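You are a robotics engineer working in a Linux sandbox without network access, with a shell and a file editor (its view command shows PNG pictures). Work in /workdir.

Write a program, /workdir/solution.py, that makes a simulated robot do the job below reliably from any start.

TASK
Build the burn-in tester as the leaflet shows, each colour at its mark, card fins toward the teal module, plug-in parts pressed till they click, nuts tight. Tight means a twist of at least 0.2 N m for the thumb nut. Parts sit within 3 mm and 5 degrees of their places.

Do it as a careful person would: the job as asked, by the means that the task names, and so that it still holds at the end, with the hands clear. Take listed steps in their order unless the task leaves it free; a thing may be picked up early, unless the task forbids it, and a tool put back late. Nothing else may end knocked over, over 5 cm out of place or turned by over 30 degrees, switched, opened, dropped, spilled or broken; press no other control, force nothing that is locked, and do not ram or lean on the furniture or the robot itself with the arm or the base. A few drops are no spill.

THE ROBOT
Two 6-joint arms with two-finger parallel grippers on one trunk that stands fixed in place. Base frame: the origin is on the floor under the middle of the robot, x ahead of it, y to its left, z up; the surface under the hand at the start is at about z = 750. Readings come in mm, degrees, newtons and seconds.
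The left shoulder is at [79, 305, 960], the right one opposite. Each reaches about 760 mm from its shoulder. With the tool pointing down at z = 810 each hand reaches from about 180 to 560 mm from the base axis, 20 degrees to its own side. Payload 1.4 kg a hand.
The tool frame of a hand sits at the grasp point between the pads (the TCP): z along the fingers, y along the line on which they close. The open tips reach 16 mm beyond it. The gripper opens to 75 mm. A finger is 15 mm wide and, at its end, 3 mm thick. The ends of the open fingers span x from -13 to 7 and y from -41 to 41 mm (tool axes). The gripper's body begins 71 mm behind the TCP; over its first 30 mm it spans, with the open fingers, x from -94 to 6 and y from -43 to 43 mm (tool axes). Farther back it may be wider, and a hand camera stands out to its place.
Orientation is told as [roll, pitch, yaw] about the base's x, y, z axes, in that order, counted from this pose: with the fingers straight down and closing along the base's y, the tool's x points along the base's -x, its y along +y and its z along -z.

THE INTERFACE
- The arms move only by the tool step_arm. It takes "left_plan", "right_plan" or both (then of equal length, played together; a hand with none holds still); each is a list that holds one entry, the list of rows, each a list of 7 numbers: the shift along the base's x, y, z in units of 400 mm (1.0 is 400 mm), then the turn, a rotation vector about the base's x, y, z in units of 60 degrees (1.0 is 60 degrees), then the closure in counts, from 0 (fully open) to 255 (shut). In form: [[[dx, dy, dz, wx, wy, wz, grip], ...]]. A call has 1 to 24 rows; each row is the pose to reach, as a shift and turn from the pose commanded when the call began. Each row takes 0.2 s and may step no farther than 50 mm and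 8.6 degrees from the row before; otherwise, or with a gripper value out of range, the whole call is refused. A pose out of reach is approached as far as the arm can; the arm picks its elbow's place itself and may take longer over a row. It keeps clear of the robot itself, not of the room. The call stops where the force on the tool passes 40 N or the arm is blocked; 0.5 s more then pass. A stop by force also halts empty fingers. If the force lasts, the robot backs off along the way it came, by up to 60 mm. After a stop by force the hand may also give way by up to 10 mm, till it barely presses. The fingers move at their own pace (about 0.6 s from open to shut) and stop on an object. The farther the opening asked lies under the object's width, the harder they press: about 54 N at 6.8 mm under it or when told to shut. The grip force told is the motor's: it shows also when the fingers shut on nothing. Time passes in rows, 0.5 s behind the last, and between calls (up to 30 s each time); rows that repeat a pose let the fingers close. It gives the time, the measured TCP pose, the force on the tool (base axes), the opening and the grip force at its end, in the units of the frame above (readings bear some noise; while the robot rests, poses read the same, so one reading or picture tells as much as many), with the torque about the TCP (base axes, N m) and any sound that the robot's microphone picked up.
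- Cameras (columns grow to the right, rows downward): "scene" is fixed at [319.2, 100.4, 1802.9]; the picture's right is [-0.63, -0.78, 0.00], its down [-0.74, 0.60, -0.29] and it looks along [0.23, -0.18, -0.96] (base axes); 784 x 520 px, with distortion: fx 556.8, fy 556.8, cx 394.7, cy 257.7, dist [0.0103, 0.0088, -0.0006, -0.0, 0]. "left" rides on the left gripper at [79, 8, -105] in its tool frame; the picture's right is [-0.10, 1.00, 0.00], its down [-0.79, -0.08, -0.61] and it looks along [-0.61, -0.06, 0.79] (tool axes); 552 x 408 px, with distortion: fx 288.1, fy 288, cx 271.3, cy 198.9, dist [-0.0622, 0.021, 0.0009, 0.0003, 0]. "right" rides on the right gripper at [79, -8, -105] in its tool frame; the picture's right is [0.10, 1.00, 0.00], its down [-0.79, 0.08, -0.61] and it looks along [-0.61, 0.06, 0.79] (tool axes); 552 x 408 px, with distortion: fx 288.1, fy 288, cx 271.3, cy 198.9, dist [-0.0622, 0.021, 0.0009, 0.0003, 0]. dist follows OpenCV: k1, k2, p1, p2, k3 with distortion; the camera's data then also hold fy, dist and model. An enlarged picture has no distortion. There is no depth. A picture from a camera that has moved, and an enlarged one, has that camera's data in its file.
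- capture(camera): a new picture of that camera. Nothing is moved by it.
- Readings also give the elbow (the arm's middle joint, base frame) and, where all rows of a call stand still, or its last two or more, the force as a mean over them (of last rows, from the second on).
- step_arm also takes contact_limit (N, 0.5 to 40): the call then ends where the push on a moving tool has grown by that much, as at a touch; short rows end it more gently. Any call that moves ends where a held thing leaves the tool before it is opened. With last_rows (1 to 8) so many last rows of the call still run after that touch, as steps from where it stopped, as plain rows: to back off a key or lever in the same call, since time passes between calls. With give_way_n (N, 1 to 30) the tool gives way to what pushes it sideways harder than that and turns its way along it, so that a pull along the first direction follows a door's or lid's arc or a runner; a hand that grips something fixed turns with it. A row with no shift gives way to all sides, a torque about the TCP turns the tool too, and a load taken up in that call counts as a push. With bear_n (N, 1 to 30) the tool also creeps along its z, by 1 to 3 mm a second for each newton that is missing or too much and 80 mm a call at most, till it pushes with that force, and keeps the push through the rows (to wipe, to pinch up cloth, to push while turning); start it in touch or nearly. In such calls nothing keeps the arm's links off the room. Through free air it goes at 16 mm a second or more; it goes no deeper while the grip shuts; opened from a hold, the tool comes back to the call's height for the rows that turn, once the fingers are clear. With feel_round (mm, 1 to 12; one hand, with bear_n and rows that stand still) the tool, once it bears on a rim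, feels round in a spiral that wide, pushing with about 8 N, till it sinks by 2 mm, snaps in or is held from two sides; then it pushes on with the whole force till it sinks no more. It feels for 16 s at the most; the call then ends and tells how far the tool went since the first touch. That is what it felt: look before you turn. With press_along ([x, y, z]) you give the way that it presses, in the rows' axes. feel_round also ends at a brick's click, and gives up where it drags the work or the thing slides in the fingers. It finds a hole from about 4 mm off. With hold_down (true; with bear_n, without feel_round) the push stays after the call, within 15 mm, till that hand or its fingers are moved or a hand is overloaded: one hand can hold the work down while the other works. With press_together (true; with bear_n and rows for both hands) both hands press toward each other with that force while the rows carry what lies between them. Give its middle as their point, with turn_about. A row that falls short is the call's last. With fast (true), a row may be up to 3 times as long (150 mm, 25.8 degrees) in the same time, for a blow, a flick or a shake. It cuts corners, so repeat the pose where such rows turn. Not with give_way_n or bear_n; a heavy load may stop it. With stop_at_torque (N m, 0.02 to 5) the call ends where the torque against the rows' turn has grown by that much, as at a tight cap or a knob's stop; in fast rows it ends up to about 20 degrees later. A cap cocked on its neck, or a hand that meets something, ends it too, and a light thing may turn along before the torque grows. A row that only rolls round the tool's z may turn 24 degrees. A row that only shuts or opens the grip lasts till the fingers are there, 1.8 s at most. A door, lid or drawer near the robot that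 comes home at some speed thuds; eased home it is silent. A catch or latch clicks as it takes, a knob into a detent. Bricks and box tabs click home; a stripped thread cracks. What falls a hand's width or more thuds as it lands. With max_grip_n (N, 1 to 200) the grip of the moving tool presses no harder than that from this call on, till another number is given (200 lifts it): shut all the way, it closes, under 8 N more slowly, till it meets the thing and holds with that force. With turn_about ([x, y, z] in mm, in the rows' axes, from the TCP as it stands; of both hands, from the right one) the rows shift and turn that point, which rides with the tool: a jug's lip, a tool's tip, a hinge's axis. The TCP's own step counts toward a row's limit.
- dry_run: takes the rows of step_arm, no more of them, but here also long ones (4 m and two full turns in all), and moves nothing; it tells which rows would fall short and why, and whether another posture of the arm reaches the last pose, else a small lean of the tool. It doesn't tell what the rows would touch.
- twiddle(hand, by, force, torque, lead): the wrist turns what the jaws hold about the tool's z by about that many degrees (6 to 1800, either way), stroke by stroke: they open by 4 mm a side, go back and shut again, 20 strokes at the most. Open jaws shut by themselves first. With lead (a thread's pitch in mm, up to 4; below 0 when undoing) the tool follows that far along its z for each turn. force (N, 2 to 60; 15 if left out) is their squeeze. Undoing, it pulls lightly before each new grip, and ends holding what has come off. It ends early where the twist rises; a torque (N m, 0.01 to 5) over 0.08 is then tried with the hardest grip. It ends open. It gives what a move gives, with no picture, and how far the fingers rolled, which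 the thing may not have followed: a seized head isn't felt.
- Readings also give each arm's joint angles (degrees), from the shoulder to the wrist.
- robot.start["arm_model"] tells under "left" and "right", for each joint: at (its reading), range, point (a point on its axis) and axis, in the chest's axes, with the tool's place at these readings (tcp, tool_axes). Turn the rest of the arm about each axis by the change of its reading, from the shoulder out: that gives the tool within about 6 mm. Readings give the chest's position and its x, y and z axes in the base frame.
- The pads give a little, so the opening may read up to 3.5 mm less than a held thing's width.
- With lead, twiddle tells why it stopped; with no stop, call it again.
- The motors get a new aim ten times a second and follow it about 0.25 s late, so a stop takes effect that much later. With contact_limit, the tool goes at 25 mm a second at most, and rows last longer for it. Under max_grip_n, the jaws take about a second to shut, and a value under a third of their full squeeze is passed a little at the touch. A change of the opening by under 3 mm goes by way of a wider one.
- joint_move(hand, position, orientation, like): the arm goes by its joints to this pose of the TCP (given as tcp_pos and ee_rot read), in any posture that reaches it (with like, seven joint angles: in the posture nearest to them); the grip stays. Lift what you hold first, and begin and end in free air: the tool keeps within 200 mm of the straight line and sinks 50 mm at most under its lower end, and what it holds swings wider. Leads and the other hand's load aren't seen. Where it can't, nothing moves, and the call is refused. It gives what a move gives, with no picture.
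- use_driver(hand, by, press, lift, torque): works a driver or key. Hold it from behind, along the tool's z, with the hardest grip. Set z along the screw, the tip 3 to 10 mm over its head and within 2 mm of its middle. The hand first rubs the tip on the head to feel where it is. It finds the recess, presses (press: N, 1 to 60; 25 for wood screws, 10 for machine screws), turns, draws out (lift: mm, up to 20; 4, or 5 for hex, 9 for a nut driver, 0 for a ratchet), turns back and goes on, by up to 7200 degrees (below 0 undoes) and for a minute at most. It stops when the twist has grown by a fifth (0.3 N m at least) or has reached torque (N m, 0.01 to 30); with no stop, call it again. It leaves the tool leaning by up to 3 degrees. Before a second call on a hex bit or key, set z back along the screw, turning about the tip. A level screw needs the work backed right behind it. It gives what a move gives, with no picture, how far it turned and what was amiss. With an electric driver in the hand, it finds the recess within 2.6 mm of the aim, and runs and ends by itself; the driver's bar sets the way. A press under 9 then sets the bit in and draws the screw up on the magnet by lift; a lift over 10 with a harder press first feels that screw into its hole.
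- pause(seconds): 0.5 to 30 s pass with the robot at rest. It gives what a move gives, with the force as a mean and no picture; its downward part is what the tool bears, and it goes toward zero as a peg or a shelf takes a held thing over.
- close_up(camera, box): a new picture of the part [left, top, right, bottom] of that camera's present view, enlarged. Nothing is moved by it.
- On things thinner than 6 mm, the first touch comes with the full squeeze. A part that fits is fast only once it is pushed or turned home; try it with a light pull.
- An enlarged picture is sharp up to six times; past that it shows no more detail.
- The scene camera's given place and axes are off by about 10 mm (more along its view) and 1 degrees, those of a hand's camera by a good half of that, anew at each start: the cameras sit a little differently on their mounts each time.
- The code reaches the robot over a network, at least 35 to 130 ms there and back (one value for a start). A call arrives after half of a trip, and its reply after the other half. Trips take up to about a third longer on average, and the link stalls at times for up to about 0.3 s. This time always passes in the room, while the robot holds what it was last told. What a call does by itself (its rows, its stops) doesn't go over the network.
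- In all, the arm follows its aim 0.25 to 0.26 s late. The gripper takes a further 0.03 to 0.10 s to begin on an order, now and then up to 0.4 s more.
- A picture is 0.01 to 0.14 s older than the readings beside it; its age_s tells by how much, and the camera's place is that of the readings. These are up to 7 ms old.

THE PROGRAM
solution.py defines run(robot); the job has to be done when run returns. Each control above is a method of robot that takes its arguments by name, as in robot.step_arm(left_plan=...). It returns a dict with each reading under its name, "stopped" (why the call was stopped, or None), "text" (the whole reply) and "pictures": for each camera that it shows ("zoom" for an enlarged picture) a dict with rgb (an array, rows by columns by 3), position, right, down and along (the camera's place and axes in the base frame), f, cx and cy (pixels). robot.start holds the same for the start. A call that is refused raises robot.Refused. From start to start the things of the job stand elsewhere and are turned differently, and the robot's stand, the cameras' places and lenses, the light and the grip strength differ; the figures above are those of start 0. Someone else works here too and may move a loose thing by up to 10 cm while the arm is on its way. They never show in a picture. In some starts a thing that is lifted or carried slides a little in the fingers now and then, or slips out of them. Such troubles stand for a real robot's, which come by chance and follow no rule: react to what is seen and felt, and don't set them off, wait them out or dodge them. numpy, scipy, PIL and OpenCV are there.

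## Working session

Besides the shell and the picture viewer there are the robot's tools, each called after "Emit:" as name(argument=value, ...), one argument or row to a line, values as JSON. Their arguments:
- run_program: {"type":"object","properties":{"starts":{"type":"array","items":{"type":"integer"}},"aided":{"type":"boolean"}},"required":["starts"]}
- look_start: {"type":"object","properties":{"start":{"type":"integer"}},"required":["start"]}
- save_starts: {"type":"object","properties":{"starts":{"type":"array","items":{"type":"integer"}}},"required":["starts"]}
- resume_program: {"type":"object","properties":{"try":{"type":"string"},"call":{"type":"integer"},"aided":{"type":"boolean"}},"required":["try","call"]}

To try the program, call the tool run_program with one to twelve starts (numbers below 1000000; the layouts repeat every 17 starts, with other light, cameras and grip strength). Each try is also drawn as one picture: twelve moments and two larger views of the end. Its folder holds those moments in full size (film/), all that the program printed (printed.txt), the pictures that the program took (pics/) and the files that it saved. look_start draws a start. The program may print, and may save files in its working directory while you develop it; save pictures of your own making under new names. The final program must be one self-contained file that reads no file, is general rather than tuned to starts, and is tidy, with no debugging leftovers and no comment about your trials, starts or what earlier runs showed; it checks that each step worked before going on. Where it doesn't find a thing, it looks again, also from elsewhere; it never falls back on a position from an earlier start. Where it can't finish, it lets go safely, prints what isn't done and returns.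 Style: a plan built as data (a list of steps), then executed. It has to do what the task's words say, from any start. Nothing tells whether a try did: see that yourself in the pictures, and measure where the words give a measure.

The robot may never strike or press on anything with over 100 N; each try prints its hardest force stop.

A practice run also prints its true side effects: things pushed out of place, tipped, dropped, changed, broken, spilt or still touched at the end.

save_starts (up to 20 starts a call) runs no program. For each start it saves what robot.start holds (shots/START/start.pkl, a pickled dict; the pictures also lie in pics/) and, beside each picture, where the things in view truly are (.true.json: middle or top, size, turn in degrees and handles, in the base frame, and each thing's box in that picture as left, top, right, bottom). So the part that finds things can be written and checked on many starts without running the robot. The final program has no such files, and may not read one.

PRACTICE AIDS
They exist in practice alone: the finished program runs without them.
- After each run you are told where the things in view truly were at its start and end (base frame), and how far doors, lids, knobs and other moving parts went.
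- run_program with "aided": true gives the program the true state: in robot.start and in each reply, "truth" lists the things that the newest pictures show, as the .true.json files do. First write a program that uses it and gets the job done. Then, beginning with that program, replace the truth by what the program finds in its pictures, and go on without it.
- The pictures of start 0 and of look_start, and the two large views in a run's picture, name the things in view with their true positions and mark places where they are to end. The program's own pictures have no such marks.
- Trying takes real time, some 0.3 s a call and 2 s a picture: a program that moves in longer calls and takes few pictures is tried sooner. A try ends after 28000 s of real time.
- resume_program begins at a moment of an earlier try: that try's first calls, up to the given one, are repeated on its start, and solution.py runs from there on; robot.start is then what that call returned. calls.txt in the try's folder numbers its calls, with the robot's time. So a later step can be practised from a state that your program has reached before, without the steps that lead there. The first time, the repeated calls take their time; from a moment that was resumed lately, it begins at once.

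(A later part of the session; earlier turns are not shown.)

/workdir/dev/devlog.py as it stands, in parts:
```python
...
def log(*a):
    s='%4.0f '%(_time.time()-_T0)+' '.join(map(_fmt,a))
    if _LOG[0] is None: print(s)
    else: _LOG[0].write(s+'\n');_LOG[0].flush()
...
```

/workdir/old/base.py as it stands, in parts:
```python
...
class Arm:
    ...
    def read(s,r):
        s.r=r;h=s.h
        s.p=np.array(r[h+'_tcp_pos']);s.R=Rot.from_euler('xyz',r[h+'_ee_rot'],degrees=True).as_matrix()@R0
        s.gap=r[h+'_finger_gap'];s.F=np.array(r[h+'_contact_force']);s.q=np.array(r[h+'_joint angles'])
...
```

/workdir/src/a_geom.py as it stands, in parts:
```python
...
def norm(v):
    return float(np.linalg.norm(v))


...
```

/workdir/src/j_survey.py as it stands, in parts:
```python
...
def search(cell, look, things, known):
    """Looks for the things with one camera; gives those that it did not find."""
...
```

Emit:
run_program(
  starts=[1061,1072,53,1002,1005,1008,1010,1013,1015,1018],
  aided=true,
)

```text
start 1061: the program ran to its end; ended at 1125 s after 710 calls; force stops 0; side effects: none; picture: runs/042_start1061/film.png
truly, at the start (base frame, mm): retaining bar middle [649.0, -316.0, 766.0], turned -104.0 degrees; fan cartridge middle [620.0, 235.0, 784.0], turned -81.0 degrees; fan cartridge middle [636.0, 140.0, 784.0], turned -81.0 degrees; plug-in relay middle [493.0, -287.0, 767.0], turned -83.0 degrees; plug-in relay middle [464.0, -445.0, 767.0], turned -80.0 degrees; power module middle [562.0, -303.0, 763.0], turned -97.0 degrees; network module middle [560.0, -222.0, 763.0], turned -87.0 degrees; red computer card middle [431.0, 206.0, 786.0], turned -95.0 degrees; yellow computer card middle [425.0, 143.0, 786.0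], turned -95.0 degrees; green computer card middle [437.0, 270.0, 786.0], turned -95.0 degrees; white computer card middle [428.0, 174.0, 786.0], turned -95.0 degrees; orange computer card middle [434.0, 238.0, 786.0], turned -95.0 degrees; purple blade fuse middle [389.0, -241.0, 764.0], turned -111.0 degrees; orange blade fuse middle [402.0, -208.0, 764.0], turned -111.0 degrees; orange blade fuse middle [376.0, -275.0, 764.0], turned -111.0 degrees; purple blade fuse middle [351.0, -342.0, 764.0], turned -111.0 degrees
truly, at the end (base frame, mm): retaining bar middle [407.0, -32.0, 834.0], turned -91.0 degrees; fan cartridge middle [466.0, -69.0, 793.0], turned -91.0 degrees; fan cartridge middle [467.0, 3.0, 793.0], turned -91.0 degrees; plug-in relay middle [451.0, -139.0, 780.0], turned -91.0 degrees; plug-in relay middle [455.0, 73.0, 780.0], turned -92.0 degrees; power module middle [352.0, 75.0, 776.0], turned -91.0 degrees; network module middle [348.0, -137.0, 776.0], turned -91.0 degrees; red computer card middle [408.0, 20.0, 797.0], turned -91.0 degrees; yellow computer card middle [408.0, -6.0, 797.0], turned -91.0 degrees; green computer card middle [407.0, -32.0, 797.0], turned -91.0 degrees; white computer card middle [407.0, -58.0, 797.0], turned -91.0 degrees; orange computer card middle [406.0, -85.0, 797.0], turned -91.0 degrees; purple blade fuse middle [337.0, -56.0, 774.0], turned -91.0 degrees; orange blade fuse middle [336.0, -83.0, 774.0], turned -91.0 degrees; orange blade fuse middle [337.0, -30.0, 774.0], turned -91.0 degrees; purple blade fuse middle [338.0, 21.0, 774.0], turned -91.0 degrees
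done

start 1072: the program ran to its end; ended at 1161 s after 765 calls; force stops 1, the hardest at 40 N; side effects: none; picture: runs/042_start1072/film.png
truly, at the start (base frame, mm): retaining bar middle [644.0, -330.0, 766.0], turned -100.0 degrees; fan cartridge middle [572.0, 279.0, 784.0], turned -86.0 degrees; fan cartridge middle [579.0, 183.0, 784.0], turned -86.0 degrees; plug-in relay middle [467.0, -262.0, 767.0], turned -115.0 degrees; plug-in relay middle [597.0, -462.0, 767.0], turned -89.0 degrees; power module middle [573.0, -285.0, 763.0], turned -95.0 degrees; network module middle [567.0, -225.0, 763.0], turned -88.0 degrees; red computer card middle [435.0, 204.0, 786.0], turned -94.0 degrees; yellow computer card middle [430.0, 140.0, 786.0], turned -94.0 degrees; green computer card middle [439.0, 268.0, 786.0], turned -94.0 degrees; white computer card middle [432.0, 172.0, 786.0], turned -94.0 degrees; orange computer card middle [437.0, 236.0, 786.0], turned -94.0 degrees; purple blade fuse middle [395.0, -208.0, 764.0], turned -104.0 degrees; orange blade fuse middle [404.0, -173.0, 764.0], turned -104.0 degrees; orange blade fuse middle [386.0, -243.0, 764.0], turned -104.0 degrees; purple blade fuse middle [369.0, -313.0, 764.0], turned -104.0 degrees
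truly, at the end (base frame, mm): retaining bar middle [422.0, -20.0, 834.0], turned -90.0 degrees; fan cartridge middle [482.0, -55.0, 793.0], turned -89.0 degrees; fan cartridge middle [481.0, 17.0, 793.0], turned -89.0 degrees; plug-in relay middle [469.0, -125.0, 780.0], turned -89.0 degrees; plug-in relay middle [467.0, 87.0, 780.0], turned -89.0 degrees; power module middle [364.0, 85.0, 776.0], turned -89.0 degrees; network module middle [366.0, -127.0, 776.0], turned -90.0 degrees; red computer card middle [422.0, 32.0, 797.0], turned -89.0 degrees; yellow computer card middle [422.0, 6.0, 797.0], turned -89.0 degrees; green computer card middle [422.0, -20.0, 797.0], turned -89.0 degrees; white computer card middle [422.0, -46.0, 797.0], turned -89.0 degrees; orange computer card middle [423.0, -72.0, 797.0], turned -89.0 degrees; purple blade fuse middle [353.0, -47.0, 774.0], turned -89.0 degrees; orange blade fuse middle [352.0, 4.0, 774.0], turned -89.0 degrees; orange blade fuse middle [353.0, -73.0, 775.0], turned -86.0 degrees; purple blade fuse middle [352.0, 31.0, 774.0], turned -89.0 degrees
done

start 53: the program ran to its end; ended at 1240 s after 794 calls; force stops 0; side effects: none; picture: runs/042_start53/film.png
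truly, at the start (base frame, mm): retaining bar middle [645.0, -339.0, 766.0], turned -100.0 degrees; fan cartridge middle [625.0, 235.0, 784.0], turned -57.0 degrees; fan cartridge middle [677.0, 154.0, 784.0], turned -57.0 degrees; plug-in relay middle [520.0, -374.0, 767.0], turned -67.0 degrees; plug-in relay middle [498.0, -297.0, 767.0], turned -82.0 degrees; power module middle [561.0, -308.0, 763.0], turned -87.0 degrees; network module middle [577.0, -222.0, 763.0], turned -90.0 degrees; red computer card middle [411.0, 201.0, 786.0], turned -95.0 degrees; yellow computer card middle [405.0, 138.0, 786.0], turned -95.0 degrees; green computer card middle [417.0, 265.0, 786.0], turned -95.0 degrees; white computer card middle [408.0, 169.0, 786.0], turned -95.0 degrees; orange computer card middle [414.0, 233.0, 786.0], turned -95.0 degrees; purple blade fuse middle [421.0, -207.0, 764.0], turned -89.0 degrees; orange blade fuse middle [421.0, -171.0, 764.0], turned -89.0 degrees; orange blade fuse middle [422.0, -243.0, 764.0], turned -89.0 degrees; purple blade fuse middle [422.0, -315.0, 764.0], turned -89.0 degrees
truly, at the end (base frame, mm): retaining bar middle [402.0, -26.0, 834.0], turned 89.0 degrees; fan cartridge middle [461.0, -62.0, 793.0], turned -91.0 degrees; fan cartridge middle [462.0, 10.0, 793.0], turned -91.0 degrees; plug-in relay middle [446.0, -132.0, 780.0], turned -91.0 degrees; plug-in relay middle [450.0, 80.0, 780.0], turned -92.0 degrees; power module middle [347.0, 82.0, 776.0], turned -91.0 degrees; network module middle [343.0, -130.0, 776.0], turned -92.0 degrees; red computer card middle [403.0, 26.0, 797.0], turned -91.0 degrees; yellow computer card middle [403.0, 0.0, 797.0], turned -91.0 degrees; green computer card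 middle [402.0, -26.0, 797.0], turned -91.0 degrees; white computer card middle [402.0, -52.0, 797.0], turned -91.0 degrees; orange computer card middle [401.0, -78.0, 797.0], turned -91.0 degrees; purple blade fuse middle [332.0, -50.0, 773.0], turned -91.0 degrees; orange blade fuse middle [333.0, 2.0, 774.0], turned -91.0 degrees; orange blade fuse middle [331.0, -76.0, 774.0], turned -91.0 degrees; purple blade fuse middle [333.0, 28.0, 774.0], turned -91.0 degrees
fit fan 1 of 2: the fan has moved
fit bar 1 of 1: the bar slipped out of the fingers
done

start 1002: the program ran to its end; ended at 288 s after 207 calls; force stops 0; side effects: none; picture: runs/042_start1002/film.png
truly, at the start (base frame, mm): retaining bar middle [672.0, -398.0, 766.0], turned -91.0 degrees; fan cartridge middle [634.0, 212.0, 784.0], turned -73.0 degrees; fan cartridge middle [662.0, 120.0, 784.0], turned -73.0 degrees; plug-in relay middle [625.0, -386.0, 767.0], turned -97.0 degrees; plug-in relay middle [570.0, -466.0, 767.0], turned -100.0 degrees; power module middle [561.0, -354.0, 763.0], turned -99.0 degrees; network module middle [568.0, -265.0, 763.0], turned -90.0 degrees; red computer card middle [516.0, 184.0, 786.0], turned -86.0 degrees; yellow computer card middle [520.0, 120.0, 786.0], turned -86.0 degrees; green computer card middle [511.0, 248.0, 786.0], turned -86.0 degrees; white computer card middle [518.0, 152.0, 786.0], turned -86.0 degrees; orange computer card middle [514.0, 216.0, 786.0], turned -86.0 degrees; purple blade fuse middle [474.0, -318.0, 764.0], turned -97.0 degrees; orange blade fuse middle [479.0, -282.0, 764.0], turned -97.0 degrees; orange blade fuse middle [470.0, -354.0, 764.0], turned -97.0 degrees; orange blade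 fuse middle [465.0, -389.0, 764.0], turned -97.0 degrees
truly, at the end (base frame, mm): retaining bar middle [404.0, -76.0, 834.0], turned -94.0 degrees; fan cartridge middle [634.0, 212.0, 784.0], turned -73.0 degrees; fan cartridge middle [662.0, 120.0, 784.0], turned -73.0 degrees; plug-in relay middle [457.0, 27.0, 780.0], turned -94.0 degrees; plug-in relay middle [443.0, -184.0, 780.0], turned -94.0 degrees; power module middle [354.0, 34.0, 776.0], turned -94.0 degrees; network module middle [340.0, -178.0, 776.0], turned -94.0 degrees; red computer card middle [516.0, 184.0, 786.0], turned -86.0 degrees; yellow computer card middle [520.0, 120.0, 786.0], turned -86.0 degrees; green computer card middle [511.0, 248.0, 786.0], turned -86.0 degrees; white computer card middle [518.0, 152.0, 786.0], turned -86.0 degrees; orange computer card middle [514.0, 216.0, 786.0], turned -86.0 degrees; purple blade fuse middle [474.0, -318.0, 764.0], turned -97.0 degrees; orange blade fuse middle [479.0, -282.0, 764.0], turned -97.0 degrees; orange blade fuse middle [470.0, -354.0, 764.0], turned -97.0 degrees; purple blade fuse middle [461.0, -425.0, 764.0], turned -97.0 degrees
done

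start 1005: the program ran to its end; ended at 286 s after 216 calls; force stops 0; side effects: none; picture: runs/042_start1005/film.png
truly, at the start (base frame, mm): retaining bar middle [645.0, -339.0, 766.0], turned -100.0 degrees; fan cartridge middle [625.0, 235.0, 784.0], turned -57.0 degrees; fan cartridge middle [677.0, 154.0, 784.0], turned -57.0 degrees; plug-in relay middle [520.0, -374.0, 767.0], turned -67.0 degrees; plug-in relay middle [498.0, -297.0, 767.0], turned -82.0 degrees; power module middle [561.0, -308.0, 763.0], turned -87.0 degrees; network module middle [577.0, -222.0, 763.0], turned -90.0 degrees; red computer card middle [411.0, 201.0, 786.0], turned -95.0 degrees; yellow computer card middle [405.0, 138.0, 786.0], turned -95.0 degrees; green computer card middle [417.0, 265.0, 786.0], turned -95.0 degrees; white computer card middle [408.0, 169.0, 786.0], turned -95.0 degrees; orange computer card middle [414.0, 233.0, 786.0], turned -95.0 degrees; purple blade fuse middle [421.0, -207.0, 764.0], turned -89.0 degrees; orange blade fuse middle [421.0, -171.0, 764.0], turned -89.0 degrees; orange blade fuse middle [422.0, -243.0, 764.0], turned -89.0 degrees; purple blade fuse middle [422.0, -315.0, 764.0], turned -89.0 degrees
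truly, at the end (base frame, mm): retaining bar middle [403.0, -24.0, 834.0], turned -90.0 degrees; fan cartridge middle [625.0, 235.0, 784.0], turned -57.0 degrees; fan cartridge middle [677.0, 154.0, 784.0], turned -57.0 degrees; plug-in relay middle [448.0, -130.0, 780.0], turned -90.0 degrees; plug-in relay middle [450.0, 82.0, 780.0], turned -91.0 degrees; power module middle [346.0, 83.0, 776.0], turned -91.0 degrees; network module middle [345.0, -129.0, 776.0], turned -91.0 degrees; red computer card middle [411.0, 201.0, 786.0], turned -95.0 degrees; yellow computer card middle [405.0, 138.0, 786.0], turned -95.0 degrees; green computer card middle [417.0, 265.0, 786.0], turned -95.0 degrees; white computer card middle [408.0, 169.0, 786.0], turned -95.0 degrees; orange computer card middle [414.0, 233.0, 786.0], turned -95.0 degrees; purple blade fuse middle [420.0, -221.0, 764.0], turned -90.0 degrees; orange blade fuse middle [420.0, -185.0, 764.0], turned -88.0 degrees; orange blade fuse middle [421.0, -257.0, 764.0], turned -89.0 degrees; purple blade fuse middle [422.0, -329.0, 764.0], turned -89.0 degrees
done

start 1008: the program ran to its end; ended at 339 s after 237 calls; force stops 0; side effects: none; picture: runs/042_start1008/film.png
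truly, at the start (base frame, mm): retaining bar middle [644.0, -344.0, 766.0], turned -93.0 degrees; fan cartridge middle [566.0, 256.0, 784.0], turned -60.0 degrees; fan cartridge middle [613.0, 172.0, 784.0], turned -60.0 degrees; plug-in relay middle [563.0, -358.0, 767.0], turned -92.0 degrees; plug-in relay middle [553.0, -451.0, 767.0], turned -50.0 degrees; power module middle [568.0, -285.0, 763.0], turned -89.0 degrees; network module middle [557.0, -220.0, 763.0], turned -94.0 degrees; red computer card middle [407.0, 193.0, 786.0], turned -124.0 degrees; yellow computer card middle [372.0, 140.0, 786.0], turned -124.0 degrees; green computer card middle [443.0, 247.0, 786.0], turned -124.0 degrees; white computer card middle [390.0, 167.0, 786.0], turned -124.0 degrees; orange computer card middle [425.0, 220.0, 786.0], turned -124.0 degrees; purple blade fuse middle [368.0, -256.0, 764.0], turned -65.0 degrees; orange blade fuse middle [353.0, -223.0, 764.0], turned -65.0 degrees; orange blade fuse middle [383.0, -288.0, 764.0], turned -65.0 degrees; purple blade fuse middle [413.0, -354.0, 764.0], turned -65.0 degrees
truly, at the end (base frame, mm): retaining bar middle [402.0, -48.0, 834.0], turned -91.0 degrees; fan cartridge middle [566.0, 256.0, 784.0], turned -60.0 degrees; fan cartridge middle [613.0, 172.0, 784.0], turned -60.0 degrees; plug-in relay middle [447.0, -154.0, 780.0], turned -91.0 degrees; plug-in relay middle [449.0, 58.0, 780.0], turned -91.0 degrees; power module middle [347.0, 59.0, 776.0], turned -92.0 degrees; network module middle [344.0, -153.0, 776.0], turned -91.0 degrees; red computer card middle [407.0, 193.0, 786.0], turned -124.0 degrees; yellow computer card middle [372.0, 140.0, 786.0], turned -124.0 degrees; green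 computer card middle [443.0, 247.0, 786.0], turned -124.0 degrees; white computer card middle [390.0, 167.0, 786.0], turned -124.0 degrees; orange computer card middle [425.0, 220.0, 786.0], turned -124.0 degrees; purple blade fuse middle [368.0, -256.0, 764.0], turned -65.0 degrees; orange blade fuse middle [353.0, -223.0, 764.0], turned -65.0 degrees; orange blade fuse middle [383.0, -288.0, 764.0], turned -65.0 degrees; purple blade fuse middle [413.0, -354.0, 764.0], turned -65.0 degrees
done

start 1010: the program ran to its end; ended at 304 s after 224 calls; force stops 0; side effects: none; picture: runs/042_start1010/film.png
truly, at the start (base frame, mm): retaining bar middle [649.0, -316.0, 766.0], turned -104.0 degrees; fan cartridge middle [620.0, 235.0, 784.0], turned -81.0 degrees; fan cartridge middle [636.0, 140.0, 784.0], turned -81.0 degrees; plug-in relay middle [493.0, -287.0, 767.0], turned -83.0 degrees; plug-in relay middle [464.0, -445.0, 767.0], turned -80.0 degrees; power module middle [562.0, -303.0, 763.0], turned -97.0 degrees; network module middle [560.0, -222.0, 763.0], turned -87.0 degrees; red computer card middle [431.0, 206.0, 786.0], turned -95.0 degrees; yellow computer card middle [425.0, 143.0, 786.0], turned -95.0 degrees; green computer card middle [437.0, 270.0, 786.0], turned -95.0 degrees; white computer card middle [428.0, 174.0, 786.0], turned -95.0 degrees; orange computer card middle [434.0, 238.0, 786.0], turned -95.0 degrees; purple blade fuse middle [389.0, -241.0, 764.0], turned -111.0 degrees; orange blade fuse middle [402.0, -208.0, 764.0], turned -111.0 degrees; orange blade fuse middle [376.0, -275.0, 764.0], turned -111.0 degrees; purple blade fuse middle [351.0, -342.0, 764.0], turned -111.0 degrees
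truly, at the end (base frame, mm): retaining bar middle [411.0, -31.0, 834.0], turned -92.0 degrees; fan cartridge middle [620.0, 235.0, 784.0], turned -81.0 degrees; fan cartridge middle [636.0, 140.0, 784.0], turned -81.0 degrees; plug-in relay middle [461.0, 72.0, 780.0], turned -92.0 degrees; power module middle [358.0, 76.0, 776.0], turned -92.0 degrees; network module middle [350.0, -136.0, 776.0], turned -92.0 degrees; red computer card middle [431.0, 206.0, 786.0], turned -95.0 degrees; yellow computer card middle [425.0, 143.0, 786.0], turned -95.0 degrees; green computer card middle [437.0, 270.0, 786.0], turned -95.0 degrees; white computer card middle [428.0, 174.0, 786.0], turned -95.0 degrees; orange computer card middle [434.0, 238.0, 786.0], turned -95.0 degrees; orange blade fuse middle [402.0, -208.0, 764.0], turned -111.0 degrees; thumb nut middle [695.0, -188.0, 757.0], turned -95.0 degrees; thumb nut middle [739.0, -178.0, 757.0], turned -116.0 degrees; tester chassis middle [399.0, -32.0, 800.0], turned -92.0 degrees; fuse holder middle [376.0, -275.0, 755.0], turned -111.0 degrees
fit relay 2 of 2: the relay has moved
done

start 1013: the program ran to its end; ended at 302 s after 211 calls; force stops 0; side effects: none; picture: runs/042_start1013/film.png
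truly, at the start (base frame, mm): retaining bar middle [651.0, -361.0, 766.0], turned -92.0 degrees; fan cartridge middle [705.0, 82.0, 784.0], turned -89.0 degrees; fan cartridge middle [706.0, -14.0, 784.0], turned -89.0 degrees; plug-in relay middle [538.0, -417.0, 767.0], turned -73.0 degrees; plug-in relay middle [579.0, -473.0, 767.0], turned -117.0 degrees; power module middle [573.0, -348.0, 763.0], turned -94.0 degrees; network module middle [582.0, -269.0, 763.0], turned -90.0 degrees; red computer card middle [503.0, 147.0, 786.0], turned -89.0 degrees; yellow computer card middle [505.0, 83.0, 786.0], turned -89.0 degrees; green computer card middle [502.0, 211.0, 786.0], turned -89.0 degrees; white computer card middle [504.0, 115.0, 786.0], turned -89.0 degrees; orange computer card middle [503.0, 179.0, 786.0], turned -89.0 degrees; purple blade fuse middle [451.0, -346.0, 764.0], turned -106.0 degrees; orange blade fuse middle [461.0, -312.0, 764.0], turned -106.0 degrees; purple blade fuse middle [420.0, -450.0, 764.0], turned -106.0 degrees; orange blade fuse middle [430.0, -415.0, 764.0], turned -106.0 degrees
truly, at the end (base frame, mm): retaining bar middle [400.0, -99.0, 834.0], turned -93.0 degrees; fan cartridge middle [705.0, 82.0, 784.0], turned -89.0 degrees; fan cartridge middle [706.0, -14.0, 784.0], turned -89.0 degrees; plug-in relay middle [441.0, -207.0, 780.0], turned -94.0 degrees; plug-in relay middle [452.0, 4.0, 780.0], turned -93.0 degrees; power module middle [350.0, 10.0, 776.0], turned -93.0 degrees; network module middle [338.0, -202.0, 777.0], turned -93.0 degrees; red computer card middle [503.0, 147.0, 786.0], turned -89.0 degrees; yellow computer card middle [505.0, 83.0, 786.0], turned -89.0 degrees; green computer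 card middle [502.0, 211.0, 786.0], turned -89.0 degrees; white computer card middle [504.0, 115.0, 786.0], turned -89.0 degrees; orange computer card middle [503.0, 179.0, 786.0], turned -89.0 degrees; purple blade fuse middle [451.0, -346.0, 764.0], turned -106.0 degrees; orange blade fuse middle [461.0, -312.0, 764.0], turned -106.0 degrees; orange blade fuse middle [441.0, -381.0, 764.0], turned -106.0 degrees; purple blade fuse middle [420.0, -450.0, 764.0], turned -106.0 degrees
done

start 1015: the program ran to its end; ended at 309 s after 239 calls; force stops 0; side effects: none; picture: runs/042_start1015/film.png
truly, at the start (base frame, mm): retaining bar middle [650.0, -400.0, 766.0], turned -96.0 degrees; fan cartridge middle [664.0, 245.0, 784.0], turned -101.0 degrees; fan cartridge middle [645.0, 151.0, 784.0], turned -101.0 degrees; plug-in relay middle [584.0, -419.0, 767.0], turned -110.0 degrees; plug-in relay middle [492.0, -456.0, 767.0], turned -105.0 degrees; power module middle [569.0, -352.0, 763.0], turned -87.0 degrees; network module middle [574.0, -280.0, 763.0], turned -94.0 degrees; red computer card middle [492.0, 169.0, 786.0], turned -86.0 degrees; yellow computer card middle [496.0, 105.0, 786.0], turned -86.0 degrees; green computer card middle [488.0, 233.0, 786.0], turned -86.0 degrees; white computer card middle [494.0, 137.0, 786.0], turned -86.0 degrees; orange computer card middle [490.0, 201.0, 786.0], turned -86.0 degrees; purple blade fuse middle [375.0, -318.0, 764.0], turned -64.0 degrees; orange blade fuse middle [359.0, -286.0, 764.0], turned -64.0 degrees; orange blade fuse middle [391.0, -351.0, 764.0], turned -64.0 degrees; purple blade fuse middle [423.0, -415.0, 764.0], turned -64.0 degrees
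truly, at the end (base frame, mm): retaining bar middle [410.0, -85.0, 834.0], turned -92.0 degrees; fan cartridge middle [664.0, 245.0, 784.0], turned -101.0 degrees; fan cartridge middle [645.0, 151.0, 784.0], turned -101.0 degrees; plug-in relay middle [460.0, 21.0, 780.0], turned -93.0 degrees; power module middle [357.0, 24.0, 776.0], turned -92.0 degrees; network module middle [349.0, -188.0, 776.0], turned -92.0 degrees; red computer card middle [492.0, 169.0, 786.0], turned -86.0 degrees; yellow computer card middle [496.0, 105.0, 786.0], turned -86.0 degrees; green computer card middle [488.0, 233.0, 786.0], turned -86.0 degrees; white computer card middle [494.0, 137.0, 786.0], turned -86.0 degrees; orange computer card middle [490.0, 201.0, 786.0], turned -86.0 degrees; purple blade fuse middle [423.0, -415.0, 764.0], turned -64.0 degrees; orange blade fuse middle [407.0, -383.0, 764.0], turned -64.0 degrees; thumb nut middle [710.0, -231.0, 757.0], turned -61.0 degrees; thumb nut middle [680.0, -277.0, 757.0], turned -90.0 degrees; tester chassis middle [399.0, -83.0, 800.0], turned -92.0 degrees
fit module 2 of 2: the teal module has moved
done

start 1018: the program ran to its end; ended at 367 s after 255 calls; force stops 0; side effects: none; picture: runs/042_start1018/film.png
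truly, at the start (base frame, mm): retaining bar middle [656.0, -364.0, 766.0], turned -79.0 degrees; fan cartridge middle [614.0, 248.0, 784.0], turned -78.0 degrees; fan cartridge middle [634.0, 154.0, 784.0], turned -78.0 degrees; plug-in relay middle [569.0, -401.0, 767.0], turned -79.0 degrees; plug-in relay middle [659.0, -487.0, 767.0], turned -80.0 degrees; power module middle [555.0, -351.0, 763.0], turned -84.0 degrees; network module middle [578.0, -291.0, 763.0], turned -89.0 degrees; red computer card middle [504.0, 173.0, 786.0], turned -74.0 degrees; yellow computer card middle [521.0, 111.0, 786.0], turned -74.0 degrees; green computer card middle [487.0, 234.0, 786.0], turned -74.0 degrees; white computer card middle [512.0, 142.0, 786.0], turned -74.0 degrees; orange computer card middle [495.0, 203.0, 786.0], turned -74.0 degrees; purple blade fuse middle [449.0, -350.0, 764.0], turned -119.0 degrees; orange blade fuse middle [466.0, -319.0, 764.0], turned -119.0 degrees; orange blade fuse middle [431.0, -382.0, 764.0], turned -119.0 degrees; purple blade fuse middle [396.0, -444.0, 764.0], turned -119.0 degrees
truly, at the end (base frame, mm): retaining bar middle [419.0, -84.0, 834.0], turned -92.0 degrees; fan cartridge middle [614.0, 248.0, 784.0], turned -78.0 degrees; fan cartridge middle [634.0, 154.0, 784.0], turned -78.0 degrees; plug-in relay middle [462.0, -192.0, 780.0], turned -91.0 degrees; plug-in relay middle [467.0, 20.0, 780.0], turned -91.0 degrees; power module middle [364.0, 23.0, 776.0], turned -91.0 degrees; network module middle [359.0, -189.0, 777.0], turned -91.0 degrees; red computer card middle [504.0, 173.0, 786.0], turned -74.0 degrees; yellow computer card middle [521.0, 111.0, 786.0], turned -74.0 degrees; green computer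 card middle [487.0, 234.0, 786.0], turned -74.0 degrees; white computer card middle [512.0, 142.0, 786.0], turned -74.0 degrees; orange computer card middle [495.0, 203.0, 786.0], turned -74.0 degrees; purple blade fuse middle [449.0, -350.0, 764.0], turned -119.0 degrees; orange blade fuse middle [466.0, -319.0, 764.0], turned -119.0 degrees; orange blade fuse middle [431.0, -382.0, 764.0], turned -119.0 degrees; purple blade fuse middle [396.0, -444.0, 764.0], turned -119.0 degrees
done
```

```bash
cd /workdir; grep -n -i -E "stop|blocked" runs/042_start1072/trace.txt | grep -v stop_at_torque | cut -c1-420 | head; grep -v miss runs/042_start1072/log.txt | grep -A24 "STEP 15" | cut -c1-170; grep -v miss runs/042_start53/log.txt | grep -A45 "STEP 20" | cut -c1-170
```

```text
558:558 step_arm {'right_plan': '2 rows to [0.4, -2.6, 3.0, -0.5, -0.1, -0.1, 125.8]'} -> t732.3 [571.8, -113.5, 775.9] [3.7, 3.3, -93.9] F[0.4, 0.1, 0.6] T[0.0, -0.01, 0.0] g37.4/0.1 stopped in row 2 (right hand): the force on the tool passed its limit at 40 N (the readings are from after the stop); the commanded pose is now the measured one
 791 #### STEP 15 fit fuse 5 of 5
 791 CHECKPOINT 15 417
 791 ==  orange fuse right 5.10 12 0.00
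 796   resync left [-0.1 2.7 -0.7 -0.1 0.2 0.2] [-2.8 -1.0 -3.6 0.1 0.2 -0.1]
 801 inspect orange fuse right 0.96 85 [-1.6 0.6 0.2 -2.0 0.5 0.6]
 804  at [1.0 -0.4 0.7 -0.0 -0.2 0.0] [3.0 -0.1 0.6]
 806  gripped [-0.0 -0.1 -1.1 -0.3 0.1 -0.4] 5.00
 808  lifted 5.00
 812  in hand 0.92 46 [0.2 0.2 -0.1 -0.5 0.0 0.0]
 813 right chassis 0.78 321 [-2.8 0.7 -1.1 0.3 0.7 0.1] 9.20
 818  in hand 0.79 39 [0.1 0.1 0.1 -0.0 -0.1 0.1]
 818 right chassis 0.86 295 [-0.7 0.1 -1.6 -0.0 -0.1 -0.0] 3.45
 822  settled [0.0 0.0 0.0] [-0.1 -0.1 10.3 -0.2 -0.1 0.0]
 824  down [-0.3 -0.5 4.6 -0.1 0.2 -0.1] [-0.1 -0.1 4.0] 4
 827  press [-1.4 -1.0 2.3 -0.0 0.4 0.3] [-0.7 0.4 7.0] 0
 832  press [-2.7 -1.4 -4.5 -0.1 0.9 0.5] [1.0 1.1 11.2] 0
 835  press [-3.7 -1.9 -5.8 -0.3 1.1 0.6] [-1.5 1.0 14.0] 1
 838  hops 0
 843 right chassis 0.85 383 [0.8 -0.0 1.2 0.4 -0.1 -0.0] 3.27
 843  SEATED orange fuse 0.95 [-0.5 0.1 0.7 -5.9 0.3 0.8]
 843  RESULT [{'name': 'orange blade fuse', 'centre': [353.0, -73.0, 775.0], 'yaw': -88.0, 'tilt': 7, 'foot_top_z': [764.0, 785.0]}] [340.8 -79.6 773.6]
 843 #### STEP 16 fit fuse 4 of 5
 843 CHECKPOINT 16 441
 843 ==  purple fuse right 5.10 12 0.00
 848 inspect purple fuse right 0.85 82 [0.3 0.8 -0.7 -0.9 0.5 -1.5]
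1157 #### STEP 20 fit bar 1 of 1
1157 CHECKPOINT 20 544
1161 == stage bar right 0 -21 [560.0 -130.0 0.0 0.0 0.0 180.0]
1168 inspect bar right 0.94 304 [0.9 -2.4 0.6 0.1 -0.3 -0.5]
1171  at [0.7 -0.6 2.4 0.0 -0.1 0.2] [-5.2 0.7 0.5]
1172  gripped [1.1 -0.5 2.7 0.0 -0.2 0.2] 22.70
1176  lifted 22.70
1185 TROUBLE fit bar 1 of 1 the bar slipped out of the fingers
1188   resync right [3.0 0.1 1.8 0.0 -0.9 0.0] [0.0 0.0 0.0 0.0 0.0 0.0]
1202   locate chassis 0.62 0.58 0.89 630 0.89 [399.2 -33.6 0.6 -0.1 0.2 -2.2]
1206   locate card rack 0.63 0.69 0.44 316 0.28 [675.2 191.6 0.2 0.3 -0.0 32.7]
1208   locate card rack 0.59 0.69 0.43 324 0.27 [675.6 192.5 -0.4 0.3 -0.0 32.7]
1211   locate fan tray 0.94 0.95 0.97 587 0.97 [661.5 180.2 -0.5 0.1 0.1 32.5]
1213   locate fuse strip 1.02 0.97 1.00 614 1.00 [427.4 -263.8 1.3 -0.1 0.1 0.4]
1215   locate bar rest 0.98 0.96 0.87 268 0.87 [647.9 -353.0 1.2 -0.1 0.3 -11.1]
1215   locate nut 0.57 0.81 1.00 72 1.00 [694.0 -234.6 0.2 0.0 0.0 0.3]
1217   resync right [-1.2 -0.7 -1.3 -0.4 0.2 0.4] [-2.4 -1.0 -1.4 -0.8 0.0 -0.3]
1222   locate card rack 1.03 0.95 0.83 738 0.83 [424.9 195.4 0.1 0.2 -0.9 -6.6]
1223   locate nut 0.92 0.95 1.00 133 1.00 [732.8 -179.0 -0.1 -0.0 -0.0 -0.1]
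1229   locate bar 0.61 0.63 0.99 357 0.99 [622.0 -135.0 -2.2 1.8 -1.6 4.6]
1229   rested 0 0.98 [619.3 -135.8 0.2 0.7 -1.4 3.4]
1229   rested 6 0.99 [619.1 -136.0 0.4 0.8 -1.4 3.5]
1229   rested 12 1.00 [619.0 -136.1 0.5 0.8 -1.3 3.5]
1229   rested 30 0.53 [601.5 -144.6 0.3 -0.1 1.3 2.4]
1229   rested 50 0.13 [563.2 -154.6 -0.0 0.0 0.2 2.2]
1229   rested 70 0.13 [546.4 -158.2 -0.2 0.4 -0.4 1.9]
1229  FOUND bar 2.99 [618.9 -136.1 755.0] [0.0 0.0 1.0]
1236 == stage bar right 48 0 [560.0 -130.0 0.0 0.0 0.0 -30.0]
1242 inspect bar right 0.91 311 [0.2 2.4 0.3 -0.5 0.8 -0.6]
1244  at [0.4 -0.7 1.3 0.0 -0.2 -0.2] [-6.8 -0.4 1.5]
1245  gripped [0.6 -0.1 1.8 0.0 -0.2 -0.2] 20.90
1246  lifted 20.90
1249   resync right [1.9 1.1 3.7 0.2 -0.7 0.2] [2.3 2.0 3.5 0.6 -0.4 0.2]
1251  set down [-1.7 1.1 2.1 0.0 0.1 0.2] [-3.0 -0.1 1.7] 20.90
1254 ==  bar right 22 12 24.90
1256   resync right [-1.4 -2.5 -2.2 -0.1 0.4 -0.3] [-2.0 -0.8 -3.6 -0.4 0.6 -0.3]
1257 inspect bar right 0.94 240 [3.4 4.5 -0.4 -0.5 -0.8 -0.5]
1259  at [0.9 0.6 2.0 0.2 -0.2 -0.2] [-3.9 -2.9 0.2]
1261  gripped [1.8 0.6 2.2 -0.0 -0.1 -0.1] 21.20
1262  lifted 21.20
1266  in hand 0.92 145 [0.2 -0.0 -0.6 -0.2 -0.1 0.0]
1267 right chassis 0.88 326 [-1.2 0.5 -0.5 0.0 0.1 0.0] 1.31
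1270  in hand 0.92 136 [0.0 -0.1 -0.8 0.0 0.1 -0.0]
1272 right chassis 0.83 278 [-0.9 0.9 -0.6 0.1 -0.1 0.1] 3.29
1279  settled [0.0 0.0 0.0] [-0.3 -0.3 23.4 -0.0 0.1 0.0]
1281  in [0.7 0.6 7.6 0.1 0.1 -0.1] [-2.7 -1.8 -1.3]
```

```bash
cd /workdir; cat dev/devlog.py; cat > /tmp/t4.py <<'EOF'
import glob,re,collections,numpy as np
rows=collections.defaultdict(list)
for f in sorted(glob.glob('/workdir/runs/0[2-9]*/log.txt')):
    if f.split('/')[-2]<'029': continue
    L=open(f).read().split('\n')
    for i,l in enumerate(L):
        m=re.search(r'SEATED (?:\w+ )?(\w+) ([\d.]+) \[(.*)\]',l)
        if not m: continue
        t=[float(x) for x in m.group(3).split()];r=re.search(r"'tilt': (\d+)",L[i+1]);has='centre' in L[i+1]
        tr=int(r.group(1)) if r else (0 if has else -1)
        rows[m.group(1)].append((f.split('/')[-2],float(m.group(2)),t,tr))
for k,v in rows.items():
    T=np.array([x[2] for x in v]);print(k,len(v),'truth tilts',sorted(collections.Counter(x[3] for x in v).items()),'rms',np.sqrt((T**2).mean(0)).round(2))
    for x in v:
        if x[3]>=3 or np.linalg.norm(x[2][3:])>3.5 or np.linalg.norm(x[2][:3])>2.5: print('   ',x)
EOF
dev/py /tmp/t4.py
```

```text
import time as _time
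_T0=_time.time()
def _fmt(a):
    if isinstance(a,np.ndarray): return '['+' '.join('%.1f'%v for v in a.ravel())+']'
    if isinstance(a,(float,np.floating)): return '%.2f'%a
    return str(a)
_LOG=[None];CAP=[4200]
def log(*a):
    s='%4.0f '%(_time.time()-_T0)+' '.join(map(_fmt,a))
    if _LOG[0] is None: print(s)
    else: _LOG[0].write(s+'\n');_LOG[0].flush()
def say(a):
    import re
    return ' | '.join(l for l in a.text.split('\n') if not re.match(r'(left_|right_|chest|time|truth|left joints|right joints|stops so far)',l) and 'centre' not in l)[:400]
def report(c,p):
    T=[t for t in getattr(c.robot,'truth',None) or [] if norm(np.array(t['centre'])-apply(p.pose,p.shape.middle))<22]
    log(' RESULT',[{k:v for k,v in t.items() if k not in('box','size')} for t in T if p.kind in t['name']],apply(p.pose,p.shape.middle))
module 138 truth tilts [(-1, 44), (0, 38), (1, 55), (2, 1)] rms [0.19 0.14 0.67 0.74 1.25 0.36]
    ('035_start55', 0.91, [-0.8, 0.7, 1.9, 4.4, 2.8, 0.5], -1)
relay 138 truth tilts [(-1, 43), (0, 23), (1, 38), (2, 28), (3, 3), (4, 1), (8, 2)] rms [0.4  0.11 1.04 0.63 2.18 0.39]
    ('029_start18', 0.82, [0.7, -0.1, 1.4, -3.4, -1.2, 1.4], 4)
    ('030_start27', 0.84, [0.5, 0.0, 1.1, 0.1, -3.5, -0.1], 3)
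    ('030_start27', 0.99, [0.8, -0.1, 1.1, 0.2, -4.3, -0.7], 3)
    ('030_start28', 0.99, [0.7, -0.1, 0.8, -0.3, -3.6, -0.6], 2)
    ('030_start31', 0.95, [0.5, 0.1, 1.1, 0.4, -3.7, 0.6], 2)
    ('030_start32', 1.0, [0.7, -0.1, 2.4, -0.5, 3.9, -0.3], 8)
    ('030_start32', 0.94, [0.6, -0.2, 2.0, 0.8, 6.4, -0.7], 8)
    ('031_start48', 0.98, [0.3, 0.0, 2.2, -0.6, -8.3, -0.4], -1)
    ('033_start24', 0.93, [0.1, 0.4, 1.4, -2.9, -0.1, -0.3], 3)
fan 96 truth tilts [(-1, 44), (0, 30), (1, 21), (2, 1)] rms [0.16 0.25 0.57 0.42 0.46 0.32]
    ('031_start44', 0.82, [-0.0, -0.1, 2.8, -1.1, -0.7, -0.1], -1)
    ('035_start57', 0.72, [0.0, -0.1, 3.3, -0.8, 0.5, -0.3], -1)
card 205 truth tilts [(-1, 110), (0, 44), (1, 47), (2, 4)] rms [0.15 0.28 0.67 0.57 0.57 0.32]
    ('031_start38', 0.88, [0.0, 0.3, 3.7, -0.1, -2.0, 0.4], -1)
    ('042_start53', 0.84, [-0.0, -0.3, 2.5, -0.0, -1.4, 0.0], 1)
fuse 198 truth tilts [(-1, 116), (0, 64), (1, 16), (3, 1), (7, 1)] rms [0.76 0.15 0.93 0.71 1.41 0.43]
    ('029_start22', 0.99, [-0.0, 0.0, 1.5, -2.5, 0.3, -0.1], 3)
    ('030_start24', 0.93, [-0.4, -0.6, -6.5, 4.1, -0.9, -0.4], 1)
    ('031_start48', 0.86, [-0.4, -0.8, -8.4, 2.5, -1.2, 0.4], -1)
    ('042_start1072', 0.95, [-0.5, 0.1, 0.7, -5.9, 0.3, 0.8], 7)
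bar 48 truth tilts [(-1, 18), (0, 27), (1, 2), (180, 1)] rms [0.46 0.32 1.04 1.16 0.69 0.17]
    ('042_start53', 0.98, [0.3, 0.1, -0.7, 0.6, 0.4, 0.1], 180)
nut 72 truth tilts [(-1, 72)] rms [0.67 0.44 0.84 1.87 2.2  0.16]
    ('029_start23', 0.86, [0.6, 0.8, 0.6, 3.0, 2.1, -0.1], -1)
    ('030_start24', 0.99, [0.7, -0.3, 1.0, -2.7, -3.1, 0.1], -1)
    ('030_start25', 0.93, [0.7, -0.1, 1.1, 0.5, -3.7, -0.1], -1)
    ('030_start28', 0.94, [0.5, 0.1, 0.9, 2.4, -2.8, 0.0], -1)
    ('030_start29', 0.92, [0.8, 0.2, 0.5, -0.3, -3.5, -0.1], -1)
    ('030_start31', 0.8, [0.3, -0.9, 0.4, -3.6, 1.3, -0.4], -1)
    ('030_start33', 0.93, [0.8, -0.0, 1.0, -0.2, -4.3, -0.2], -1)
    ('030_start33', 0.93, [0.8, -0.2, 1.3, 1.2, -3.4, 0.2], -1)
    ('030_start37', 0.96, [0.7, -0.3, 1.0, 0.1, -3.9, 0.0], -1)
    ('031_start42', 0.95, [0.6, 0.6, 0.5, 3.2, 2.5, 0.1], -1)
    ('031_start48', 0.94, [0.7, 0.2, 1.4, 3.0, -2.5, -0.2], -1)
    ('035_start51', 0.91, [0.7, -0.3, 0.6, 1.8, -3.2, -0.0], -1)
    ('035_start52', 0.83, [0.1, 0.4, 1.3, 2.6, 3.2, -0.3], -1)
    ('035_start58', 0.9, [0.7, -0.1, 1.7, 0.5, -4.1, 0.3], -1)
    ('035_start59', 0.9, [0.7, -0.3, 0.4, 2.3, -3.3, -0.2], -1)
    ('035_start60', 0.95, [0.5, -0.2, 1.2, -4.2, -2.6, 0.2], -1)
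    ('042_start1061', 0.95, [0.5, -0.4, 1.3, -3.4, -2.2, -0.0], -1)
    ('042_start53', 0.91, [0.6, -0.2, 1.2, -3.0, -3.0, -0.1], -1)
    ('042_start53', 0.95, [-0.3, -0.4, 0.8, 1.0, 4.0, 0.0], -1)
```

```bash
cd /workdir; sed -n 550,562p runs/042_start1072/trace.txt | cut -c1-330;  grep -v miss runs/042_start1072/log.txt | grep -A12 "STEP 20" | cut -c1-170; sed -n 424,441p runs/042_start1072/trace.txt | cut -c1-250
```

```text
550 step_arm {'right_plan': '5 rows to [1.7, -0.8, 62.5, 0.2, -0.6, -0.0, 153.0]'} -> t723.3 [574.6, -117.1, 830.8] [3.5, 2.9, -93.8] F[12.3, 4.5, 0.3] T[-0.07, 0.05, -0.03] g29.5/0.0 
551 step_arm {'right_plan': '5 rows to [-1.8, 2.1, -9.8, -0.4, 0.0, 0.0, 125.8]'} -> t724.9 [575.4, -114.0, 831.0] [4.2, 2.9, -93.5] F[-13.2, -3.8, -0.3] T[0.04, 0.0, -0.05] g37.4/0.0 
552 close_up {'camera': 'right', 'box': [110, 0, 487, 278]} -> 
553 step_arm {'right_plan': '3 rows to [-4.8, 1.4, -29.8, 0.3, 1.0, -0.2, 125.8]'} -> t726.2 [565.6, -114.3, 788.9] [2.1, 2.4, -93.7] F[4.7, 0.7, -0.2] T[-0.02, 0.04, 0.0] g37.4/0.0 
554 step_arm {'right_plan': '3 rows to [7.1, -1.9, 2.4, 0.3, -1.5, -0.3, 125.8]'} -> t727.4 [575.7, -113.9, 799.2] [4.4, 3.2, -93.8] F[6.0, 2.2, -0.5] T[-0.02, 0.06, 0.01] g37.4/0.0 
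555 step_arm {'right_plan': '5 rows to [-4.7, 2.0, -27.8, -0.4, 0.9, 0.3, 125.8]'} -> t728.9 [572.9, -113.6, 774.1] [3.7, 2.9, -93.7] F[-8.8, -1.6, 1.4] T[-0.03, -0.05, -0.01] g37.4/0.1 
556 step_arm {'right_plan': '2 rows to [-0.2, 0.0, 3.3, 0.0, 0.0, -0.0, 125.8]'} -> t730.0 [570.1, -114.3, 772.0] [3.1, 2.6, -93.8] F[-8.8, -2.5, 0.6] T[-0.01, -0.08, -0.03] g37.4/0.0 
557 step_arm {'right_plan': '1 rows to [0.7, 0.3, -2.6, 0.3, -0.1, 0.1, 125.8]'} -> t731.1 [572.8, -112.5, 774.0] [3.7, 3.1, -93.7] F[11.5, 4.0, -1.3] T[-0.04, 0.08, 0.0] g37.4/0.0 
558 step_arm {'right_plan': '2 rows to [0.4, -2.6, 3.0, -0.5, -0.1, -0.1, 125.8]'} -> t732.3 [571.8, -113.5, 775.9] [3.7, 3.3, -93.9] F[0.4, 0.1, 0.6] T[0.0, -0.01, 0.0] g37.4/0.1 stopped in row 2 (right hand): the force on the tool passed its limit at 40 N (the readings are from after the stop); the commanded pose is now the me
559 step_arm {'right_plan': '1 rows to [-1.0, 0.1, -6.7, -0.8, 0.4, 0.5, 125.8]'} -> t733.1 [570.5, -112.7, 771.5] [3.5, 2.8, -93.6] F[-0.3, -1.2, 0.8] T[0.01, 0.04, 0.02] g37.4/0.0 
560 step_arm {'right_plan': '2 rows to [1.6, -3.8, 1.7, 0.1, 0.1, -0.5, 125.8]'} -> t734.0 [570.6, -115.3, 772.1] [3.4, 2.7, -93.6] F[8.5, 1.9, 1.2] T[0.01, 0.02, 0.04] g37.4/0.0 
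561 step_arm {'right_plan': '1 rows to [2.8, 3.9, 0.7, 0.4, -0.5, -0.3, 125.8]'} -> t734.8 [572.0, -112.8, 771.4] [3.4, 2.8, -93.7] F[-5.8, -3.0, 2.0] T[-0.08, 0.03, 0.04] g37.4/0.0 
562 step_arm {'right_plan': '1 rows to [0.0, 0.0, 0.0, 0.0, 0.0, 0.0, 255.0]', 'max_grip_n': 200} -> t735.8 [573.0, -113.5, 772.1] [3.5, 2.9, -93.8] F[3.9, 1.7, 1.6] T[-0.15, 0.03, 0.0] g21.2/50.8 
1068 #### STEP 20 fit bar 1 of 1
1068 CHECKPOINT 20 534
1071 == stage bar right 0 -16 [560.0 -130.0 0.0 0.0 0.0 180.0]
1079 inspect bar right 0.77 145 [2.8 -1.1 1.2 0.2 -0.1 -0.3]
1082  at [-1.3 0.9 -0.4 -0.1 -0.0 -0.1] [-12.2 0.0 0.9]
1084  gripped [0.8 -0.2 0.1 0.1 -0.1 -0.1] 22.70
1088  lifted 22.70
1101  set down [-3.4 -1.1 2.5 -0.1 0.6 0.1] [-6.4 -1.6 3.0] 22.70
1104 ==  bar right 22 0 15.74
1106 inspect bar right 0.90 218 [-0.6 1.9 -0.5 -1.1 0.0 -0.0]
1107   resync right [6.3 0.4 12.5 0.4 -1.4 -0.1] [-2.9 -0.2 -3.4 0.1 0.5 0.2]
1108   resync right [-3.8 0.0 -7.8 -0.3 0.9 0.1] [0.0 0.0 0.0 0.0 0.0 0.0]
1109  at [1.0 0.2 2.6 0.0 -0.2 0.0] [-8.8 -1.6 1.4]
424 step_arm {'right_plan': '1 rows to [0.0, 0.0, 0.0, 0.0, 0.0, 0.0, 255.0]', 'max_grip_n': 5} -> t552.8 [383.2, -244.4, 784.2] [-2.1, -16.0, 73.2] F[-0.1, 0.1, 0.0] T[-0.02, -0.05, 0.03] g5.0/5.7 
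425 step_arm {'right_plan': '1 rows to [0.0, 0.0, 0.0, 0.0, 0.0, 0.0, 255.0]', 'max_grip_n': 200} -> t553.8 [383.2, -244.4, 784.2] [-2.1, -16.0, 73.2] F[-0.1, 0.2, 0.9] T[-0.04, -0.02, -0.01] g5.0/5.9 
426 step_arm {'right_plan': '5 rows to [3.1, 0.4, 32.0, -0.1, -0.5, -0.4, 255.0]'} -> t555.3 [384.4, -244.2, 812.9] [-2.1, -16.0, 73.1] F[-0.4, 0.4, -0.8] T[0.02, -0.08, -0.01] g5.0/5.1 
427 step_arm {'right_plan': '9 rows to [-39.8, 164.8, 87.6, 1.0, 1.3, 13.6, 255.0]'} -> t557.7 [345.2, -79.9, 903.1] [-1.3, -17.2, 86.3] F[-0.8, -1.0, -0.2] T[0.04, 0.01, 0.03] g5.0/5.7 
428 close_up {'camera': 'right', 'box': [51, 0, 511, 340]} -> 
429 step_arm {'right_plan': '5 rows to [-3.0, 16.3, -78.0, 0.1, 0.3, 0.2, 255.0]'} -> t560.0 [343.3, -61.0, 827.2] [-0.8, -17.0, 86.3] F[-1.4, 0.0, 1.9] T[-0.04, 0.06, -0.01] g5.0/5.9 
430 step_arm {'right_plan': '2 rows to [0.9, -1.7, -13.7, 0.4, -0.0, 0.2, 255.0]'} -> t560.9 [343.4, -62.4, 813.3] [-1.1, -17.2, 87.0] F[-3.7, -3.3, 1.7] T[-0.05, 0.04, 0.0] g5.0/5.4 
431 close_up {'camera': 'right', 'box': [163, 34, 414, 220]} -> 
432 step_arm {'right_plan': '2 rows to [-1.0, 0.1, -5.5, 0.1, 0.5, -0.4, 255.0]'} -> t562.6 [343.9, -63.3, 808.5] [-0.7, -17.3, 86.3] F[-0.7, 0.0, -0.9] T[-0.04, -0.12, 0.02] g5.0/5.3 
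433 step_arm {'right_plan': '1 rows to [-1.2, 1.3, -3.4, -0.3, -0.3, 0.7, 255.0]'} -> t563.4 [342.9, -62.7, 804.7] [-0.9, -17.0, 86.7] F[-0.1, -0.3, 0.9] T[-0.05, 0.04, 0.01] g5.0/5.0 
434 step_arm {'right_plan': '4 rows to [0.2, -0.3, -10.3, 0.3, 0.2, -0.1, 255.0]'} -> t564.8 [342.8, -63.2, 798.9] [-0.6, -17.1, 86.5] F[-0.1, -0.1, 4.0] T[-0.08, 0.02, 0.05] g5.0/5.5 
435 step_arm {'right_plan': '3 rows to [-16.7, -15.0, -14.2, -3.4, 3.8, -0.1, 255.0]'} -> t565.9 [341.8, -63.8, 796.6] [-0.4, -17.1, 86.8] F[-0.7, 0.4, 7.0] T[-0.1, 0.03, -0.05] g5.0/6.0 
436 step_arm {'right_plan': '3 rows to [-11.5, -10.1, -11.3, -2.2, 2.4, -0.0, 255.0]'} -> t567.6 [340.8, -64.1, 789.7] [0.1, -17.0, 86.9] F[1.0, 1.1, 11.2] T[-0.02, 0.06, 0.02] g4.3/51.3 
437 step_arm {'right_plan': '3 rows to [-11.8, -10.3, -10.3, -2.2, 2.4, -0.0, 255.0]'} -> t568.8 [339.9, -64.5, 788.3] [0.3, -16.8, 87.0] F[-1.5, 1.0, 14.0] T[0.05, -0.05, -0.01] g4.3/50.2 heard: snap
438 step_arm {'right_plan': '3 rows to [38.7, 34.3, 32.7, 7.5, -7.9, 0.7, 255.0]'} -> t569.9 [342.1, -62.3, 791.9] [-0.4, -17.4, 87.5] F[-4.2, -3.7, 2.5] T[0.07, -0.07, 0.02] g4.3/50.7 
439 step_arm {'right_plan': '1 rows to [0.0, 0.0, 0.0, 0.0, 0.0, 0.0, 213.9]'} -> t570.9 [342.4, -64.1, 791.4] [-0.3, -17.1, 87.3] F[-1.2, -1.4, -0.2] T[0.04, -0.02, -0.04] g12.2/0.1 
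440 step_arm {'right_plan': '5 rows to [5.2, -11.2, 60.0, 0.6, -0.9, 0.2, 213.9]'} -> t572.4 [344.5, -75.8, 844.4] [-0.4, -17.1, 87.2] F[2.9, 4.6, -2.0] T[0.03, -0.07, -0.06] g12.2/0.1 
441 close_up {'camera': 'right', 'box': [148, 32, 421, 234]} -> 
```

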